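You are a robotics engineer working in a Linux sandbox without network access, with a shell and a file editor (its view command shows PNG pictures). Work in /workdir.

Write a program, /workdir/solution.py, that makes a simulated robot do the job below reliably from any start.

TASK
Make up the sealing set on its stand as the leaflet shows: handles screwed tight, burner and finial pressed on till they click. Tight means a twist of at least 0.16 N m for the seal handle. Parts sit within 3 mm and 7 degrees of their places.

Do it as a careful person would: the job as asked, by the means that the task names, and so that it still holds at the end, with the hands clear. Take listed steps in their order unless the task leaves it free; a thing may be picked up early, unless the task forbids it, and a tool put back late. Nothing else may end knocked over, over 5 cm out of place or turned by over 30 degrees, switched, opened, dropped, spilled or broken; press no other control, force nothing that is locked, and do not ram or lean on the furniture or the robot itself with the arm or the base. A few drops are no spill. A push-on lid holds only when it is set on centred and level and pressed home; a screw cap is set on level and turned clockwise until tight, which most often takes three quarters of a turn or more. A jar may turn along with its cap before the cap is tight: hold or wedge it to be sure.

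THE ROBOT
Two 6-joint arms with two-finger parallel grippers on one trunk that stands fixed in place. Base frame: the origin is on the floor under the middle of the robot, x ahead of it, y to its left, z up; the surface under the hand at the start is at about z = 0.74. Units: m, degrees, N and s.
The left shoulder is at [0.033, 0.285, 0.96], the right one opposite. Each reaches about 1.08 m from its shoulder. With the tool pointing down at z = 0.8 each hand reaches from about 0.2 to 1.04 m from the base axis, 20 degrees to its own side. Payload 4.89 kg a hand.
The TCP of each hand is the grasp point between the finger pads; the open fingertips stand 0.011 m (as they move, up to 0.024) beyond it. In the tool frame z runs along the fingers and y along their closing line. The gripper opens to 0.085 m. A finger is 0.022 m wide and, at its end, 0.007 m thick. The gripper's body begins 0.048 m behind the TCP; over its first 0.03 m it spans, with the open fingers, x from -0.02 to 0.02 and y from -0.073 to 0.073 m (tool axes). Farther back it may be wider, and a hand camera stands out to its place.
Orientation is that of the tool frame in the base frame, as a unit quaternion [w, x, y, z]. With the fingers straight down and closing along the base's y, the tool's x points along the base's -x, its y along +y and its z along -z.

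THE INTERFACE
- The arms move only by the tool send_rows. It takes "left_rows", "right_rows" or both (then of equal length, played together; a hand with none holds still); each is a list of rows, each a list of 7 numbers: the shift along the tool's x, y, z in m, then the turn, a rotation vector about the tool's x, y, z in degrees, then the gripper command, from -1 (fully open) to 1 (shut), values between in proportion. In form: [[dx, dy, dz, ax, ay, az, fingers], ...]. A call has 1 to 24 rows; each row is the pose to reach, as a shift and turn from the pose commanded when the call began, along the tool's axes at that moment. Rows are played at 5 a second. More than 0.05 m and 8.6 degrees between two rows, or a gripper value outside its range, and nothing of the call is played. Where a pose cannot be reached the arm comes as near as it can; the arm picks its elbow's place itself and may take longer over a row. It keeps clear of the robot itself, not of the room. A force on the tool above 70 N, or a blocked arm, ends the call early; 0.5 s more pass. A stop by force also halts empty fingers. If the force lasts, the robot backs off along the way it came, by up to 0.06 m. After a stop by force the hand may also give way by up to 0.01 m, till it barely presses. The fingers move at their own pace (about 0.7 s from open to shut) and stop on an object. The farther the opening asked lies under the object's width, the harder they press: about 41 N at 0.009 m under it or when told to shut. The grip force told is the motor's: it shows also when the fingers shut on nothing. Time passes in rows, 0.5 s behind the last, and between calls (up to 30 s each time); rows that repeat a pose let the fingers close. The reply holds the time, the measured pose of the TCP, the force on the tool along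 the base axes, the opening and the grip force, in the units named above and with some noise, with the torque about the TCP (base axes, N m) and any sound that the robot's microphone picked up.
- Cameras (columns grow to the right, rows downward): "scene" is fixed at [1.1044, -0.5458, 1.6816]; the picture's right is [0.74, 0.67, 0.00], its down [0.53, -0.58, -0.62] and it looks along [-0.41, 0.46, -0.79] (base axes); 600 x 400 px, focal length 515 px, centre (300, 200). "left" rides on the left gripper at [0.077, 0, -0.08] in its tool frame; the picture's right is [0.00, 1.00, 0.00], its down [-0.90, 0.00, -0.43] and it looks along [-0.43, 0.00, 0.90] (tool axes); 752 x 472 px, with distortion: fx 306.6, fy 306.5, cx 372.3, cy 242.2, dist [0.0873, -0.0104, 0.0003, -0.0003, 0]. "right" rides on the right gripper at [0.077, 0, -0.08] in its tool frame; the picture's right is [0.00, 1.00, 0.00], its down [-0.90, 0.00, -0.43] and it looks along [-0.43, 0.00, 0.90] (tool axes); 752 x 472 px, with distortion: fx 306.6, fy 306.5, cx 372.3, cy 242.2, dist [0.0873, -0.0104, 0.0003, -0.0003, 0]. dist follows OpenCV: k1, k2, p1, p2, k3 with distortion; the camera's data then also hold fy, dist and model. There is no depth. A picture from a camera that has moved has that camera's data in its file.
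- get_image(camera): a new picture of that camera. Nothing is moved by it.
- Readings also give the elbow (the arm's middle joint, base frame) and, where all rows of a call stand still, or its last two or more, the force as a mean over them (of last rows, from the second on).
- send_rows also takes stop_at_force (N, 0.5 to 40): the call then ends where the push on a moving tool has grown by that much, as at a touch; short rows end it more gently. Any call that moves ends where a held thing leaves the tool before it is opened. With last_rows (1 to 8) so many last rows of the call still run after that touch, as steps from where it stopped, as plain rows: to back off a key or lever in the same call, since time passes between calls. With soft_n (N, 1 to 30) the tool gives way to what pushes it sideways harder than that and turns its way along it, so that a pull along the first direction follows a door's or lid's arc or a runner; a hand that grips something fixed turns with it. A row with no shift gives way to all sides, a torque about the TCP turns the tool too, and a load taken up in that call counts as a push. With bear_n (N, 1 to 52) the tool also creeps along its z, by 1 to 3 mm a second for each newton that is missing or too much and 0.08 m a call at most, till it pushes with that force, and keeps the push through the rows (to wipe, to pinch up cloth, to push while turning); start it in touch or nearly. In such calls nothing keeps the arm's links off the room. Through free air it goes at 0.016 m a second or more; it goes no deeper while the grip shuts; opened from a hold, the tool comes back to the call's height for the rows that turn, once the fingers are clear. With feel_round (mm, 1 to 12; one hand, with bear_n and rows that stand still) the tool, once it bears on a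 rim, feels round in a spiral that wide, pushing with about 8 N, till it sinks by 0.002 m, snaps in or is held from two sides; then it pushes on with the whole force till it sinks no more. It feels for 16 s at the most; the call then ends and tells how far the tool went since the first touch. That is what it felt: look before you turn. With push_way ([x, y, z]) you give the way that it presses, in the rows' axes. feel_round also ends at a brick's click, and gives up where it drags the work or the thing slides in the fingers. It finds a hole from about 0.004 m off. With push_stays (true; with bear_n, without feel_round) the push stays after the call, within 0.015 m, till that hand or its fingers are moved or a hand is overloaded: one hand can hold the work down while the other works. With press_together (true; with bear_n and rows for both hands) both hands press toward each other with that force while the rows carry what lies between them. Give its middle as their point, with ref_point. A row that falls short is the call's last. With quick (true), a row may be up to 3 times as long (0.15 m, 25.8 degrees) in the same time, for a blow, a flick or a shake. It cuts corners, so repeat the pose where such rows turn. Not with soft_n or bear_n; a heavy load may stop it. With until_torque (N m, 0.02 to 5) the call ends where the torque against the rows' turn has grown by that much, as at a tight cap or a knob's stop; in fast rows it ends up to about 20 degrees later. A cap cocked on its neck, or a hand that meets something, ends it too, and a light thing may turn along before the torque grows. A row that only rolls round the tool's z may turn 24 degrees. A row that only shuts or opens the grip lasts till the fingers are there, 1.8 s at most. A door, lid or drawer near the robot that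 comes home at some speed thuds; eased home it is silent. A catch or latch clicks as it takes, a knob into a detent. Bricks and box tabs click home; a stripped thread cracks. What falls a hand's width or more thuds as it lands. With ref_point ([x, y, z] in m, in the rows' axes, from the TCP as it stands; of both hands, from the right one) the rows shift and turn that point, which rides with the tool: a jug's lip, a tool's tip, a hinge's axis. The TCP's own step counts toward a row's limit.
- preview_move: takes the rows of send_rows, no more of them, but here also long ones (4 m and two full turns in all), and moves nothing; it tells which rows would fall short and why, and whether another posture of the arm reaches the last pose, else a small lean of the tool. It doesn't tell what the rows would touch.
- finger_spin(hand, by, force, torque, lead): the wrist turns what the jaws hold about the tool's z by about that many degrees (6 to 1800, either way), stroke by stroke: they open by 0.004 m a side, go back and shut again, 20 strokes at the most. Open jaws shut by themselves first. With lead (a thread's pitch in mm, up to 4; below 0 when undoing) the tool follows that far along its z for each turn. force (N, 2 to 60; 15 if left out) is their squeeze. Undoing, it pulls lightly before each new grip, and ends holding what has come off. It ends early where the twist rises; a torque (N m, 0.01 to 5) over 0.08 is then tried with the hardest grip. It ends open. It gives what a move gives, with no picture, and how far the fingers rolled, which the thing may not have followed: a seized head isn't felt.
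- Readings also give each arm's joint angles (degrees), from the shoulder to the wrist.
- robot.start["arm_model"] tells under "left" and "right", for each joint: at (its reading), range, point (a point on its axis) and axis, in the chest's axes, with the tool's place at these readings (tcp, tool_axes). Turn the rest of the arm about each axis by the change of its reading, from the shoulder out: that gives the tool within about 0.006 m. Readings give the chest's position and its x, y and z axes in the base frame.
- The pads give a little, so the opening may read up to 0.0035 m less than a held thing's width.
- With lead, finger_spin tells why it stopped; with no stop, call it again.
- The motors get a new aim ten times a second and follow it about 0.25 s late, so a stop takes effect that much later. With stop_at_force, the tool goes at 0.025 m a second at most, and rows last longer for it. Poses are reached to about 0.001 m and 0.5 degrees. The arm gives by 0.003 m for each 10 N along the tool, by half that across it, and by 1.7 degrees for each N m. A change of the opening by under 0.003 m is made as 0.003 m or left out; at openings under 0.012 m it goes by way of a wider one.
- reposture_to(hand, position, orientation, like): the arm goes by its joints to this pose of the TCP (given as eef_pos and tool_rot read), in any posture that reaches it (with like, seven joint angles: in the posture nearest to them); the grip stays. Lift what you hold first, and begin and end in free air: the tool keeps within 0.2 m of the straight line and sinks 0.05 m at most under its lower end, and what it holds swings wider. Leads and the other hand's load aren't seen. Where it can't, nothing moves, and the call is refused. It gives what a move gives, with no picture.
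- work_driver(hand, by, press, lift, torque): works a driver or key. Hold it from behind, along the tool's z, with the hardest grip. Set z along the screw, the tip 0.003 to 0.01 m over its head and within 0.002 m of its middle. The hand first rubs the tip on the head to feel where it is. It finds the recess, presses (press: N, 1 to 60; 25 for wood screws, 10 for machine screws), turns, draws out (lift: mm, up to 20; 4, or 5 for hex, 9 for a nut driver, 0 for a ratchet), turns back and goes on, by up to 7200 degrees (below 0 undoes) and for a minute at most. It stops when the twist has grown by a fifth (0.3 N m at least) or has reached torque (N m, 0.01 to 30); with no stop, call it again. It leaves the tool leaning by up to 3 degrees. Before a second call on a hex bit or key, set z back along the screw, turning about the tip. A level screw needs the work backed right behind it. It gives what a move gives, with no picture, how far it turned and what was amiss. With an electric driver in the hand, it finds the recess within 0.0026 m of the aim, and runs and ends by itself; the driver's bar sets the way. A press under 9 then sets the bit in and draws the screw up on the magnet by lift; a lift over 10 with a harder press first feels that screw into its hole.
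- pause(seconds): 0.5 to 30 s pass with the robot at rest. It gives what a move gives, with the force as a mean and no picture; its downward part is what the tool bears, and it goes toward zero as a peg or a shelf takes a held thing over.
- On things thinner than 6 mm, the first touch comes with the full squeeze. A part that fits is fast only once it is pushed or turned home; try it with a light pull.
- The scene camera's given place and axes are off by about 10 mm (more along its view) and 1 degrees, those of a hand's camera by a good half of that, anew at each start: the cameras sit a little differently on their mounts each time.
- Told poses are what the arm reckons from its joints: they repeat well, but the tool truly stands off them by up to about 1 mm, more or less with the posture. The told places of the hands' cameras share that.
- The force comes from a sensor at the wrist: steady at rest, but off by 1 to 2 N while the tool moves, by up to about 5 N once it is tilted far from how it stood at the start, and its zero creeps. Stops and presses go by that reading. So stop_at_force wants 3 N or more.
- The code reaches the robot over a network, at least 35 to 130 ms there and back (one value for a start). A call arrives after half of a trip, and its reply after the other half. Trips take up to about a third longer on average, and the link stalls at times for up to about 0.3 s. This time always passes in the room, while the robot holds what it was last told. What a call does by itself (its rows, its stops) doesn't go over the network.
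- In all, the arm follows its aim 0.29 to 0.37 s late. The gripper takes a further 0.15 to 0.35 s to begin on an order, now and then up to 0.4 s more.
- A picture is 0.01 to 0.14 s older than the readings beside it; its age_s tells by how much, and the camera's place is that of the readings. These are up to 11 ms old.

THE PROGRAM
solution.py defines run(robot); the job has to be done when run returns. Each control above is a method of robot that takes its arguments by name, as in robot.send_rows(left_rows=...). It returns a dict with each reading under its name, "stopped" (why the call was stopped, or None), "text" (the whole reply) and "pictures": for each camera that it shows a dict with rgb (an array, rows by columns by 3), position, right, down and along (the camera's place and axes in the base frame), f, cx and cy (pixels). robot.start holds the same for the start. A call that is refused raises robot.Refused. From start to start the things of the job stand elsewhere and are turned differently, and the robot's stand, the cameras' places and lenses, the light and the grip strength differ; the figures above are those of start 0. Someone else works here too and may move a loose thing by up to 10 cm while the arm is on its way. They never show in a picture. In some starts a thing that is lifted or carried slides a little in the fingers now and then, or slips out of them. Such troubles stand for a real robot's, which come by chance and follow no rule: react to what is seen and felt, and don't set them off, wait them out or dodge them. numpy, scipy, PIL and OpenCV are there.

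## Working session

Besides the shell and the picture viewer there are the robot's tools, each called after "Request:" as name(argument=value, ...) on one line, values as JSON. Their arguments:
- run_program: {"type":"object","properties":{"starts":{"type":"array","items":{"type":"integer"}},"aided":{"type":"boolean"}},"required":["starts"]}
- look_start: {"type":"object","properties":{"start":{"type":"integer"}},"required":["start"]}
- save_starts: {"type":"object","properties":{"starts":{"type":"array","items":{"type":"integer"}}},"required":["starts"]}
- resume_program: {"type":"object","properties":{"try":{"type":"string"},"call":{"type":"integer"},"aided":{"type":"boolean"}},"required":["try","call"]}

Start 0 reads:
time_s: 0.0
left_eef_pos: [0.5663, 0.1827, 1.0584]
left_tool_rot: [0.0, 0.0, 1.0, 0.0]
left_force: [0.0, 0.0, 0.0]
left_ft_torque: [0.0, 0.0, 0.0]
left_grip_width: 0.0853
left_grip_force: 0.0
left_joint angles: [11.3, 8.0, 0.0, 93.8, 101.9, 90.0, 11.2]
left_elbow: [0.1172, 0.4019, 1.3811]
right_eef_pos: [0.5697, -0.2665, 1.0146]
right_tool_rot: [0.0, 0.0, 1.0, 0.0]
right_force: [0.0, 0.0, 0.0]
right_ft_torque: [0.0, 0.0, 0.0]
right_grip_width: 0.0853
right_grip_force: 0.1
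right_joint angles: [2.2, 5.9, 0.0, 102.8, 108.8, 90.0, 2.2]
right_elbow: [0.1041, -0.411, 1.3828]
chest position: [0.0001, 0.0001, 0.96]
chest axes: [[1.0, 0.0, 0.0], [0.0, 1.0, 0.0], [0.0, 0.0, 1.0]]
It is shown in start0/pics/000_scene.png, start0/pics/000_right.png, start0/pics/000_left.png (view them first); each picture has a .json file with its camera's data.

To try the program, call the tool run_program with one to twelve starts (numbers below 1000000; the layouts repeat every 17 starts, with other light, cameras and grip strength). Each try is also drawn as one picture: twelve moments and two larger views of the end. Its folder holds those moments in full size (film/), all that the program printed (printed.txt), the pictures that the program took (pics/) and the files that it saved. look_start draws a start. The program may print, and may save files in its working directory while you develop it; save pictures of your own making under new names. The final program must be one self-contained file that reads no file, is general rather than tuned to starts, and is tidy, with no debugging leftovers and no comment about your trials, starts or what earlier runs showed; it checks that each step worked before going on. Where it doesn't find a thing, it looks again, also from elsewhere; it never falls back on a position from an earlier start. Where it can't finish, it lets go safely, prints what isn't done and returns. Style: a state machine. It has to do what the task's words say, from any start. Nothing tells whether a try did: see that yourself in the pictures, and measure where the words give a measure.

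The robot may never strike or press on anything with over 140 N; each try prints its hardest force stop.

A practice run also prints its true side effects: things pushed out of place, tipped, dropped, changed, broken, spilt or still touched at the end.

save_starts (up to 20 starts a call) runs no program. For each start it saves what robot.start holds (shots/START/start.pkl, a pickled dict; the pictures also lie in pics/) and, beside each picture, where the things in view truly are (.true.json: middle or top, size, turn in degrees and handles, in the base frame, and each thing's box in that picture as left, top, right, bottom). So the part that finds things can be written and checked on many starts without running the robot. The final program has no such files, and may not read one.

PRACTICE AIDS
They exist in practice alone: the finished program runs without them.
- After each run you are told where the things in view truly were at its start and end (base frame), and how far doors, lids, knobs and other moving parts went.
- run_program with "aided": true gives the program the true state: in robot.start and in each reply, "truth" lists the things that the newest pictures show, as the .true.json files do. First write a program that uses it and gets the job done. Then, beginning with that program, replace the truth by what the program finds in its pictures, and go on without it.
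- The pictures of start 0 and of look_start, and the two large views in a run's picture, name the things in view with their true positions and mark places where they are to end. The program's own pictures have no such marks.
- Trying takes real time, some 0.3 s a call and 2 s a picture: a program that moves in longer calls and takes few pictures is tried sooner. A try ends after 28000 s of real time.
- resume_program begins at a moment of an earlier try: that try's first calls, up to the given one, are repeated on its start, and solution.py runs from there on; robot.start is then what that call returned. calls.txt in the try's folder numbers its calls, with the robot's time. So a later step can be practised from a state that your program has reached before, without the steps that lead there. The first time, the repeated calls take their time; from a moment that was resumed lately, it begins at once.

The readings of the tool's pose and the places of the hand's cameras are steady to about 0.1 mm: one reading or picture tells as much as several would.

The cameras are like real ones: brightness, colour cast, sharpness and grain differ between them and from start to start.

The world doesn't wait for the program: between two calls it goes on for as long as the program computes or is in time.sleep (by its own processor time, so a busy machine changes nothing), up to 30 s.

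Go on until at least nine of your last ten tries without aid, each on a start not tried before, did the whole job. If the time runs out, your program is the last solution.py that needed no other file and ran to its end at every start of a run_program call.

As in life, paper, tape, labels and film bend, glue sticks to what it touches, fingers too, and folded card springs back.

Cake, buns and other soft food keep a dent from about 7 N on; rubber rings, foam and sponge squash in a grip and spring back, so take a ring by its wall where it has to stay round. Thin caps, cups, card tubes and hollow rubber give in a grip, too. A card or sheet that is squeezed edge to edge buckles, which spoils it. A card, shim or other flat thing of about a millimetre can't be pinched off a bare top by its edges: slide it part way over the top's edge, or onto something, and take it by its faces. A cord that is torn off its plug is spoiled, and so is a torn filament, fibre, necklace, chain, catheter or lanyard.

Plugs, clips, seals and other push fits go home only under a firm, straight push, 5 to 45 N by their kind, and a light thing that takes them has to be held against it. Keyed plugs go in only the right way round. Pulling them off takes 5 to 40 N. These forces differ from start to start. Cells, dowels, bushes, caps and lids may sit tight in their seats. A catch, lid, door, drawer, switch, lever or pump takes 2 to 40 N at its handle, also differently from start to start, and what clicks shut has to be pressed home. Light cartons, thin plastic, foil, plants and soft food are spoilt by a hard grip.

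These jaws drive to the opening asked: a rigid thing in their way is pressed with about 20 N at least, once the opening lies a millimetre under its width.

```bash
cd /workdir; ls -laR . | head -50; for f in start0/pics/*.json; do echo $f; cat $f; echo; done; nproc; python3 -V; python3 -c "import cv2,scipy,numpy;print(cv2.__version__,scipy.__version__,numpy.__version__)"
```

```text
.:
total 16
drwxr-xr-x  4 agent agent 4096 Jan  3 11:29 .
drwxr-xr-x 22 root  root  4096 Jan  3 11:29 ..
drwxr-xr-x  2 agent agent 4096 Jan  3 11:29 pics
drwxr-xr-x  3 agent agent 4096 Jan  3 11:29 start0

./pics:
total 8
drwxr-xr-x 2 agent agent 4096 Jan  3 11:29 .
drwxr-xr-x 4 agent agent 4096 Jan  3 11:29 ..

./start0:
total 12
drwxr-xr-x 3 agent agent 4096 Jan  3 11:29 .
drwxr-xr-x 4 agent agent 4096 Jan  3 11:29 ..
drwxr-xr-x 2 agent agent 4096 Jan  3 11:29 pics

./start0/pics:
total 1388
drwxr-xr-x 2 agent agent   4096 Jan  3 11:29 .
drwxr-xr-x 3 agent agent   4096 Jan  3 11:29 ..
-rw-r--r-- 1 agent agent    275 Jan  1  1970 000_left.json
-rw-r--r-- 1 agent agent 487843 Jan  1  1970 000_left.png
-rw-r--r-- 1 agent agent    276 Jan  1  1970 000_right.json
-rw-r--r-- 1 agent agent 480211 Jan  1  1970 000_right.png
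-rw-r--r-- 1 agent agent    197 Jan  1  1970 000_scene.json
-rw-r--r-- 1 agent agent 424555 Jan  1  1970 000_scene.png
start0/pics/000_left.json
{"position": [0.4892, 0.1832, 1.1366], "right": [0.0024, 1.0, -0.0001], "down": [0.9027, -0.0022, 0.4303], "along": [0.4303, -0.0011, -0.9027], "f": 306.6, "cx": 372.3, "cy": 242.2, "fy": 306.5, "dist": [0.0873, -0.0104, 0.0003, -0.0003, 0], "model": "radial", "age_s": 0.12}
start0/pics/000_right.json
{"position": [0.4925, -0.267, 1.0942], "right": [0.0013, 1.0, -0.0006], "down": [0.9026, -0.0009, 0.4303], "along": [0.4303, -0.0012, -0.9026], "f": 306.6, "cx": 372.3, "cy": 242.2, "fy": 306.5, "dist": [0.0873, -0.0104, 0.0003, -0.0003, 0], "model": "radial", "age_s": 0.106}
start0/pics/000_scene.json
{"position": [1.1044, -0.5458, 1.6816], "right": [0.7394, 0.6733, 0.0], "down": [0.5302, -0.5822, -0.6164], "along": [-0.415, 0.4557, -0.7874], "f": 514.7, "cx": 300.0, "cy": 200.0, "age_s": 0.109}
2
Python 3.13.15
4.12.0 1.16.1 2.3.5
```

View /workdir/start0/pics/000_scene.png

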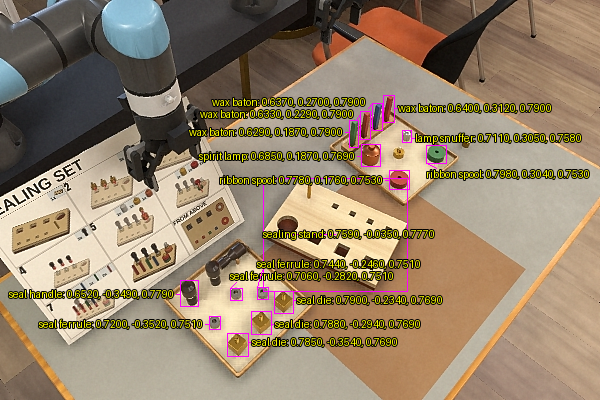

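View /workdir/start0/pics/000_right.png

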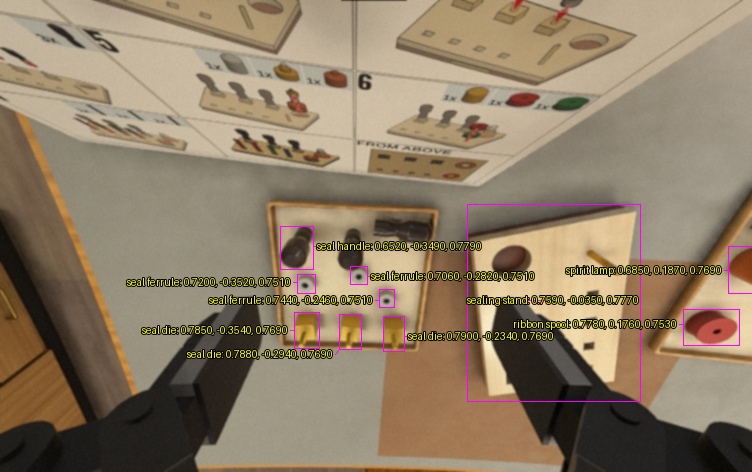

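View /workdir/start0/pics/000_left.png

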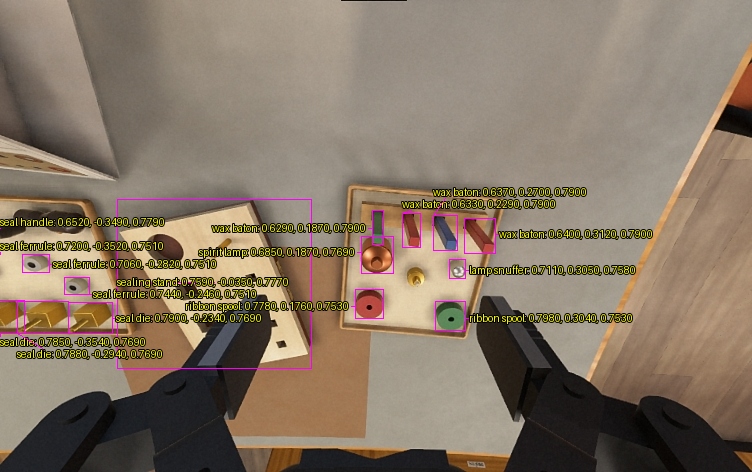

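Request:
save_starts(starts=[0,1,2,3,4,5,6,7,8,9,10,11,12,13,14,15,16])

```text
shots/0: start.pkl, pics/000_scene.true.json, pics/000_right.true.json, pics/000_left.true.json
shots/1: start.pkl, pics/000_scene.true.json, pics/000_right.true.json, pics/000_left.true.json
shots/2: start.pkl, pics/000_scene.true.json, pics/000_right.true.json, pics/000_left.true.json
shots/3: start.pkl, pics/000_scene.true.json, pics/000_right.true.json, pics/000_left.true.json
shots/4: start.pkl, pics/000_scene.true.json, pics/000_right.true.json, pics/000_left.true.json
shots/5: start.pkl, pics/000_scene.true.json, pics/000_right.true.json, pics/000_left.true.json
shots/6: start.pkl, pics/000_scene.true.json, pics/000_right.true.json, pics/000_left.true.json
shots/7: start.pkl, pics/000_scene.true.json, pics/000_right.true.json, pics/000_left.true.json
shots/8: start.pkl, pics/000_scene.true.json, pics/000_right.true.json, pics/000_left.true.json
shots/9: start.pkl, pics/000_scene.true.json, pics/000_right.true.json, pics/000_left.true.json
start 10: the simulator could not run this start; take another
shots/11: start.pkl, pics/000_scene.true.json, pics/000_right.true.json, pics/000_left.true.json
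shots/12: start.pkl, pics/000_scene.true.json, pics/000_right.true.json, pics/000_left.true.json
shots/13: start.pkl, pics/000_scene.true.json, pics/000_right.true.json, pics/000_left.true.json
shots/14: start.pkl, pics/000_scene.true.json, pics/000_right.true.json, pics/000_left.true.json
shots/15: start.pkl, pics/000_scene.true.json, pics/000_right.true.json, pics/000_left.true.json
shots/16: start.pkl, pics/000_scene.true.json, pics/000_right.true.json, pics/000_left.true.json
```

Request:
look_start(start=1)

```text
time_s: 0.0
left_eef_pos: [0.5857, 0.1095, 1.0411]
left_tool_rot: [0.0, 0.001, 1.0, 0.0]
left_force: [0.0, 0.0, 0.0]
left_ft_torque: [0.0, 0.0, 0.0]
left_grip_width: 0.0851
left_grip_force: 0.1
left_joint angles: [17.9, 15.5, 0.0, 87.3, 102.7, 90.0, 17.8]
left_elbow: [0.1661, 0.3781, 1.37]
right_eef_pos: [0.6731, -0.4187, 1.0864]
right_tool_rot: [0.0, 0.001, 1.0, 0.0]
right_force: [0.0, 0.0, 0.0]
right_ft_torque: [0.0, 0.0, 0.0]
right_grip_width: 0.0851
right_grip_force: 0.0
right_joint angles: [-12.5, 14.8, 0.0, 81.4, 96.2, 90.0, -12.4]
right_elbow: [0.1669, -0.4368, 1.3711]
chest position: [0.0001, 0.0, 0.96]
chest axes: [[1.0, -0.0003, 0.0], [0.0003, 1.0, 0.0], [0.0, 0.0, 1.0]]
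pictures: runs/002_start1/pics/000_scene.png, runs/002_start1/pics/000_right.png, runs/002_start1/pics/000_left.png
```

```bash
cd /workdir; ls -R shots/0 runs pics | head -60; cat shots/0/pics/*.true.json; python3 -c "
import pickle
d=pickle.load(open('shots/0/start.pkl','rb'))
for k,v in d.items():
    if k=='pictures':
        for c,p in v.items(): print(c,{a:(b.shape if a=='rgb' else b) for a,b in p.items()})
    else: print(k,repr(v))
"
```

```text
pics:

runs:
002_start1

runs/002_start1:
pics

runs/002_start1/pics:
000_left.json
000_left.png
000_right.json
000_right.png
000_scene.json
000_scene.png

shots/0:
pics
start.pkl

shots/0/pics:
000_left.json
000_left.png
000_left.true.json
000_right.json
000_right.png
000_right.true.json
000_scene.json
000_scene.png
000_scene.true.json
{"time_s": 0.0, "things": [{"name": "sealing stand", "centre": [0.759, -0.035, 0.777], "size": [0.26, 0.17, 0.074], "yaw": -167.0, "tilt": 0, "foot_top_z": [0.74, 0.814], "box": [117, 199, 311, 368]}, {"name": "seal die", "centre": [0.785, -0.354, 0.769], "size": [0.026, 0.026, 0.049], "yaw": 94.0, "tilt": 0, "foot_top_z": [0.745, 0.794], "box": [-35, 300, 24, 333]}, {"name": "seal ferrule", "centre": [0.72, -0.352, 0.751], "size": [0.021, 0.021, 0.012], "yaw": 88.0, "tilt": 0, "foot_top_z": [0.745, 0.757], "box": [-31, 263, -2, 280]}, {"name": "seal die", "centre": [0.788, -0.294, 0.769], "size": [0.026, 0.026, 0.049], "yaw": 83.0, "tilt": 0, "foot_top_z": [0.745, 0.794], "box": [17, 301, 68, 333]}, {"name": "seal ferrule", "centre": [0.706, -0.282, 0.751], "size": [0.021, 0.021, 0.012], "yaw": -107.0, "tilt": 0, "foot_top_z": [0.745, 0.757], "box": [22, 254, 49, 272]}, {"name": "seal die", "centre": [0.79, -0.234, 0.769], "size": [0.026, 0.026, 0.049], "yaw": 91.0, "tilt": 0, "foot_top_z":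 [0.745, 0.794], "box": [68, 302, 112, 333]}, {"name": "seal ferrule", "centre": [0.744, -0.246, 0.751], "size": [0.021, 0.021, 0.012], "yaw": -104.0, "tilt": 0, "foot_top_z": [0.745, 0.757], "box": [64, 277, 89, 294]}, {"name": "spirit lamp", "centre": [0.685, 0.187, 0.769], "size": [0.044, 0.044, 0.049], "yaw": 176.0, "tilt": 0, "foot_top_z": [0.745, 0.794], "box": [361, 236, 393, 273]}, {"name": "lamp snuffer", "centre": [0.711, 0.305, 0.758], "size": [0.019, 0.019, 0.026], "yaw": 85.0, "tilt": 0, "foot_top_z": [0.745, 0.771], "box": [449, 259, 465, 278]}, {"name": "ribbon spool", "centre": [0.798, 0.304, 0.753], "size": [0.041, 0.041, 0.017], "yaw": -4.0, "tilt": 0, "foot_top_z": [0.745, 0.762], "box": [435, 301, 465, 330]}, {"name": "ribbon spool", "centre": [0.778, 0.176, 0.753], "size": [0.041, 0.041, 0.017], "yaw": 85.0, "tilt": 0, "foot_top_z": [0.745, 0.762], "box": [355, 289, 383, 318]}, {"name": "wax baton", "centre": [0.64, 0.312, 0.79], "size": [0.012, 0.012, 0.09], "yaw": 85.0, "tilt": 0, "foot_top_z": [0.745, 0.835], "box": [464, 218, 495, 253]}, {"name": "wax baton", "centre": [0.633, 0.229, 0.79], "size": [0.012, 0.012, 0.09], "yaw": 85.0, "tilt": 0, "foot_top_z": [0.745, 0.835], "box": [402, 213, 420, 247]}, {"name": "wax baton", "centre": [0.629, 0.187, 0.79], "size": [0.012, 0.012, 0.09], "yaw": 85.0, "tilt": 0, "foot_top_z": [0.745, 0.835], "box": [372, 210, 383, 244]}, {"name": "wax baton", "centre": [0.637, 0.27, 0.79], "size": [0.012, 0.012, 0.09], "yaw": 85.0, "tilt": 0, "foot_top_z": [0.745, 0.835], "box": [433, 215, 457, 250]}, {"name": "seal handle", "centre": [0.652, -0.349, 0.779], "size": [0.028, 0.028, 0.068], "yaw": 88.0, "tilt": 0, "foot_top_z": [0.745, 0.813], "box": [-36, 217, -27, 229]}]}{"time_s": 0.0, "things": [{"name": "sealing stand",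 "centre": [0.759, -0.035, 0.777], "size": [0.26, 0.17, 0.074], "yaw": -167.0, "tilt": 0, "foot_top_z": [0.74, 0.814], "box": [467, 204, 640, 401]}, {"name": "seal die", "centre": [0.785, -0.354, 0.769], "size": [0.026, 0.026, 0.049], "yaw": 94.0, "tilt": 0, "foot_top_z": [0.745, 0.794], "box": [294, 312, 319, 348]}, {"name": "seal ferrule", "centre": [0.72, -0.352, 0.751], "size": [0.021, 0.021, 0.012], "yaw": 88.0, "tilt": 0, "foot_top_z": [0.745, 0.757], "box": [297, 274, 315, 293]}, {"name": "seal die", "centre": [0.788, -0.294, 0.769], "size": [0.026, 0.026, 0.049], "yaw": 83.0, "tilt": 0, "foot_top_z": [0.745, 0.794], "box": [339, 314, 361, 349]}, {"name": "seal ferrule", "centre": [0.706, -0.282, 0.751], "size": [0.021, 0.021, 0.012], "yaw": -107.0, "tilt": 0, "foot_top_z": [0.745, 0.757], "box": [350, 266, 367, 284]}, {"name": "seal die", "centre": [0.79, -0.234, 0.769], "size": [0.026, 0.026, 0.049], "yaw": 91.0, "tilt": 0, "foot_top_z": [0.745, 0.794], "box": [383, 316, 404, 351]}, {"name": "seal ferrule", "centre": [0.744, -0.246, 0.751], "size": [0.021, 0.021, 0.012], "yaw": -104.0, "tilt": 0, "foot_top_z": [0.745, 0.757], "box": [379, 289, 394, 307]}, {"name": "spirit lamp", "centre": [0.685, 0.187, 0.769], "size": [0.044, 0.044, 0.049], "yaw": 176.0, "tilt": 0, "foot_top_z": [0.745, 0.794], "box": [728, 246, 780, 293]}, {"name": "lamp snuffer", "centre": [0.711, 0.305, 0.758], "size": [0.019, 0.019, 0.026], "yaw": 85.0, "tilt": 0, "foot_top_z": [0.745, 0.771]}, {"name": "ribbon spool", "centre": [0.798, 0.304, 0.753], "size": [0.041, 0.041, 0.017], "yaw": -4.0, "tilt": 0, "foot_top_z": [0.745, 0.762]}, {"name": "ribbon spool", "centre": [0.778, 0.176, 0.753], "size": [0.041, 0.041, 0.017], "yaw": 85.0, "tilt": 0, "foot_top_z": [0.745, 0.762], "box": [683, 309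, 739, 345]}, {"name": "wax baton", "centre": [0.64, 0.312, 0.79], "size": [0.012, 0.012, 0.09], "yaw": 85.0, "tilt": 0, "foot_top_z": [0.745, 0.835]}, {"name": "wax baton", "centre": [0.633, 0.229, 0.79], "size": [0.012, 0.012, 0.09], "yaw": 85.0, "tilt": 0, "foot_top_z": [0.745, 0.835]}, {"name": "wax baton", "centre": [0.629, 0.187, 0.79], "size": [0.012, 0.012, 0.09], "yaw": 85.0, "tilt": 0, "foot_top_z": [0.745, 0.835]}, {"name": "wax baton", "centre": [0.637, 0.27, 0.79], "size": [0.012, 0.012, 0.09], "yaw": 85.0, "tilt": 0, "foot_top_z": [0.745, 0.835]}, {"name": "seal handle", "centre": [0.652, -0.349, 0.779], "size": [0.028, 0.028, 0.068], "yaw": 88.0, "tilt": 0, "foot_top_z": [0.745, 0.813], "box": [280, 226, 313, 269]}]}{"time_s": 0.0, "things": [{"name": "sealing stand", "centre": [0.759, -0.035, 0.777], "size": [0.26, 0.17, 0.074], "yaw": -167.0, "tilt": 0, "foot_top_z": [0.74, 0.814], "box": [263, 178, 407, 291]}, {"name": "seal die", "centre": [0.785, -0.354, 0.769], "size": [0.026, 0.026, 0.049], "yaw": 94.0, "tilt": 0, "foot_top_z": [0.745, 0.794], "box": [227, 333, 248, 356]}, {"name": "seal ferrule", "centre": [0.72, -0.352, 0.751], "size": [0.021, 0.021, 0.012], "yaw": 88.0, "tilt": 0, "foot_top_z": [0.745, 0.757], "box": [209, 316, 220, 329]}, {"name": "seal die", "centre": [0.788, -0.294, 0.769], "size": [0.026, 0.026, 0.049], "yaw": 83.0, "tilt": 0, "foot_top_z": [0.745, 0.794], "box": [251, 311, 271, 334]}, {"name": "seal ferrule", "centre": [0.706, -0.282, 0.751], "size": [0.021, 0.021, 0.012], "yaw": -107.0, "tilt": 0, "foot_top_z": [0.745, 0.757], "box": [230, 288, 242, 300]}, {"name": "seal die", "centre": [0.79, -0.234, 0.769], "size": [0.026, 0.026, 0.049], "yaw": 91.0, "tilt": 0, "foot_top_z": [0.745, 0.794], "box": [274, 291, 293, 313]}, {"name":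 "seal ferrule", "centre": [0.744, -0.246, 0.751], "size": [0.021, 0.021, 0.012], "yaw": -104.0, "tilt": 0, "foot_top_z": [0.745, 0.757], "box": [257, 287, 268, 299]}, {"name": "spirit lamp", "centre": [0.685, 0.187, 0.769], "size": [0.044, 0.044, 0.049], "yaw": 176.0, "tilt": 0, "foot_top_z": [0.745, 0.794], "box": [361, 144, 380, 166]}, {"name": "lamp snuffer", "centre": [0.711, 0.305, 0.758], "size": [0.019, 0.019, 0.026], "yaw": 85.0, "tilt": 0, "foot_top_z": [0.745, 0.771], "box": [402, 130, 411, 142]}, {"name": "ribbon spool", "centre": [0.798, 0.304, 0.753], "size": [0.041, 0.041, 0.017], "yaw": -4.0, "tilt": 0, "foot_top_z": [0.745, 0.762], "box": [426, 145, 446, 163]}, {"name": "ribbon spool", "centre": [0.778, 0.176, 0.753], "size": [0.041, 0.041, 0.017], "yaw": 85.0, "tilt": 0, "foot_top_z": [0.745, 0.762], "box": [389, 170, 409, 189]}, {"name": "wax baton", "centre": [0.64, 0.312, 0.79], "size": [0.012, 0.012, 0.09], "yaw": 85.0, "tilt": 0, "foot_top_z": [0.745, 0.835], "box": [383, 95, 394, 122]}, {"name": "wax baton", "centre": [0.633, 0.229, 0.79], "size": [0.012, 0.012, 0.09], "yaw": 85.0, "tilt": 0, "foot_top_z": [0.745, 0.835], "box": [360, 111, 370, 139]}, {"name": "wax baton", "centre": [0.629, 0.187, 0.79], "size": [0.012, 0.012, 0.09], "yaw": 85.0, "tilt": 0, "foot_top_z": [0.745, 0.835], "box": [349, 120, 358, 147]}, {"name": "wax baton", "centre": [0.637, 0.27, 0.79], "size": [0.012, 0.012, 0.09], "yaw": 85.0, "tilt": 0, "foot_top_z": [0.745, 0.835], "box": [372, 103, 382, 130]}, {"name": "seal handle", "centre": [0.652, -0.349, 0.779], "size": [0.028, 0.028, 0.068], "yaw": 88.0, "tilt": 0, "foot_top_z": [0.745, 0.813], "box": [180, 280, 198, 306]}]}stopped None
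text 'time_s: 0.0\nleft_eef_pos: [0.5663, 0.1827, 1.0584]\nleft_tool_rot: [0.0, 0.0, 1.0, 0.0]\nleft_force: [0.0, 0.0, 0.0]\nleft_ft_torque: [0.0, 0.0, 0.0]\nleft_grip_width: 0.0853\nleft_grip_force: 0.0\nleft_joint angles: [11.3, 8.0, 0.0, 93.8, 101.9, 90.0, 11.2]\nleft_elbow: [0.1172, 0.4019, 1.3811]\nright_eef_pos: [0.5697, -0.2665, 1.0146]\nright_tool_rot: [0.0, 0.0, 1.0, 0.0]\nright_force: [0.0, 0.0, 0.0]\nright_ft_torque: [0.0, 0.0, 0.0]\nright_grip_width: 0.0853\nright_grip_force: 0.1\nright_joint angles: [2.2, 5.9, 0.0, 102.8, 108.8, 90.0, 2.2]\nright_elbow: [0.1041, -0.411, 1.3828]\nchest position: [0.0001, 0.0001, 0.96]\nchest axes: [[1.0, 0.0, 0.0], [0.0, 1.0, 0.0], [0.0, 0.0, 1.0]]'
time_s 0.0
left_eef_pos [0.5663, 0.1827, 1.0584]
left_tool_rot [0.0, 0.0, 1.0, 0.0]
left_force [0.0, 0.0, 0.0]
left_ft_torque [0.0, 0.0, 0.0]
left_grip_width 0.0853
left_grip_force 0.0
left_joint angles [11.3, 8.0, 0.0, 93.8, 101.9, 90.0, 11.2]
left_elbow [0.1172, 0.4019, 1.3811]
right_eef_pos [0.5697, -0.2665, 1.0146]
right_tool_rot [0.0, 0.0, 1.0, 0.0]
right_force [0.0, 0.0, 0.0]
right_ft_torque [0.0, 0.0, 0.0]
right_grip_width 0.0853
right_grip_force 0.1
right_joint angles [2.2, 5.9, 0.0, 102.8, 108.8, 90.0, 2.2]
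right_elbow [0.1041, -0.411, 1.3828]
chest position [0.0001, 0.0001, 0.96]
chest axes [[1.0, 0.0, 0.0], [0.0, 1.0, 0.0], [0.0, 0.0, 1.0]]
scene {'position': array([ 1.1044, -0.5458,  1.6816]), 'right': array([0.7394, 0.6733, 0.    ]), 'down': array([ 0.5302, -0.5822, -0.6164]), 'along': array([-0.415 ,  0.4557, -0.7874]), 'f': 514.7, 'cx': 300.0, 'cy': 200.0, 'age_s': 0.109, 'rgb': (400, 600, 3)}
right {'position': array([ 0.4925, -0.267 ,  1.0942]), 'right': array([ 1.3e-03,  1.0e+00, -6.0e-04]), 'down': array([ 9.026e-01, -9.000e-04,  4.303e-01]), 'along': array([ 0.4303, -0.0012, -0.9026]), 'f': 306.6, 'cx': 372.3, 'cy': 242.2, 'fy': 306.5, 'dist': array([ 0.0873, -0.0104,  0.0003, -0.0003,  0.    ]), 'model': 'radial', 'age_s': 0.106, 'rgb': (472, 752, 3)}
left {'position': array([0.4892, 0.1832, 1.1366]), 'right': array([ 2.4e-03,  1.0e+00, -1.0e-04]), 'down': array([ 0.9027, -0.0022,  0.4303]), 'along': array([ 0.4303, -0.0011, -0.9027]), 'f': 306.6, 'cx': 372.3, 'cy': 242.2, 'fy': 306.5, 'dist': array([ 0.0873, -0.0104,  0.0003, -0.0003,  0.    ]), 'model': 'radial', 'age_s': 0.12, 'rgb': (472, 752, 3)}
arm_model {'left': {'at': [11.27, 8.0, 0.0, 93.84, 101.88, 90.0, 11.23], 'range': [[-170.0, 170.0], [-95.0, 112.0], [0.0, 0.0], [2.0, 164.0], [-66.0, 273.0], [-170.0, 170.0], [-175.0, 175.0]], 'point': [[0.06, 0.42, 0.0], [0.033, 0.2847, 0.0], [0.033, 0.2847, 0.0], [0.1166, 0.4016, 0.4209], [0.4929, 0.3266, 0.3404], [0.4681, 0.2021, 0.3404], [0.5662, 0.1825, 0.2405]], 'axis': [[0.0, 0.0, -1.0], [0.1953, 0.9807, 0.0], [0.0, 0.0, 0.0], [0.1953, 0.9807, 0.0], [-0.1953, -0.9807, 0.0], [0.9807, -0.1953, 0.0007], [-0.0006, 0.0001, 1.0]], 'slides': [False, False, False, False, False, False, False], 'tcp': [0.5663, 0.1825, 0.0984], 'tool_axes': [[-1.0, 0.0007, -0.0006], [0.0007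, 1.0, -0.0001], [0.0006, -0.0001, -1.0]]}, 'right': {'at': [2.21, 5.94, 0.0, 102.84, 108.82, 90.05, 2.23], 'range': [[-170.0, 170.0], [-95.0, 112.0], [0.0, 0.0], [2.0, 164.0], [-66.0, 273.0], [-170.0, 170.0], [-175.0, 175.0]], 'point': [[0.06, -0.42, 0.0], [0.0547, -0.2821, 0.0], [0.0547, -0.2821, 0.0], [0.1037, -0.4113, 0.4227], [0.4745, -0.397, 0.2966], [0.4696, -0.2701, 0.2966], [0.5696, -0.2663, 0.1966]], 'axis': [[0.0, 0.0, 1.0], [-0.0386, 0.9993, 0.0], [0.0, 0.0, 0.0], [-0.0386, 0.9993, 0.0], [0.0386, -0.9993, 0.0], [-0.9993, -0.0386, -0.0008], [0.0008, -0.0008, -1.0]], 'slides': [False, False, False, False, False, False, False], 'tcp': [0.5697, -0.2664, 0.0546], 'tool_axes': [[-1.0, 0.0003, -0.0008], [0.0003, 1.0, -0.0008], [0.0008, -0.0008, -1.0]]}}
```

View /workdir/runs/002_start1/pics/000_scene.png

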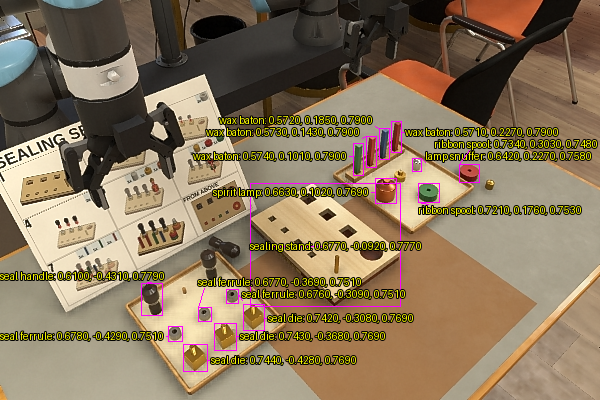

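```bash
cd /workdir; mkdir -p dev/img; cat > dev/m1.py <<'E'
import pickle,cv2,numpy as np,glob,os
S=[s for s in range(17) if os.path.exists(f'shots/{s}/start.pkl')]
ims=[]
for s in S:
    d=pickle.load(open(f'shots/{s}/start.pkl','rb'))
    im=d['pictures']['scene']['rgb'][:,:,::-1].copy()
    cv2.putText(im,str(s),(5,390),0,1,(0,255,255),2)
    ims.append(im)
for k in range(0,len(ims),4):
    g=ims[k:k+4]
    g=[cv2.resize(i,None,fx=1.5,fy=1.5,interpolation=cv2.INTER_CUBIC) for i in g]
    cv2.imwrite(f'dev/img/sc{k//4}.png',np.vstack([np.hstack(g[:2]),np.hstack(g[2:])]))
E
python3 dev/m1.py
```

```text
(no output)
```

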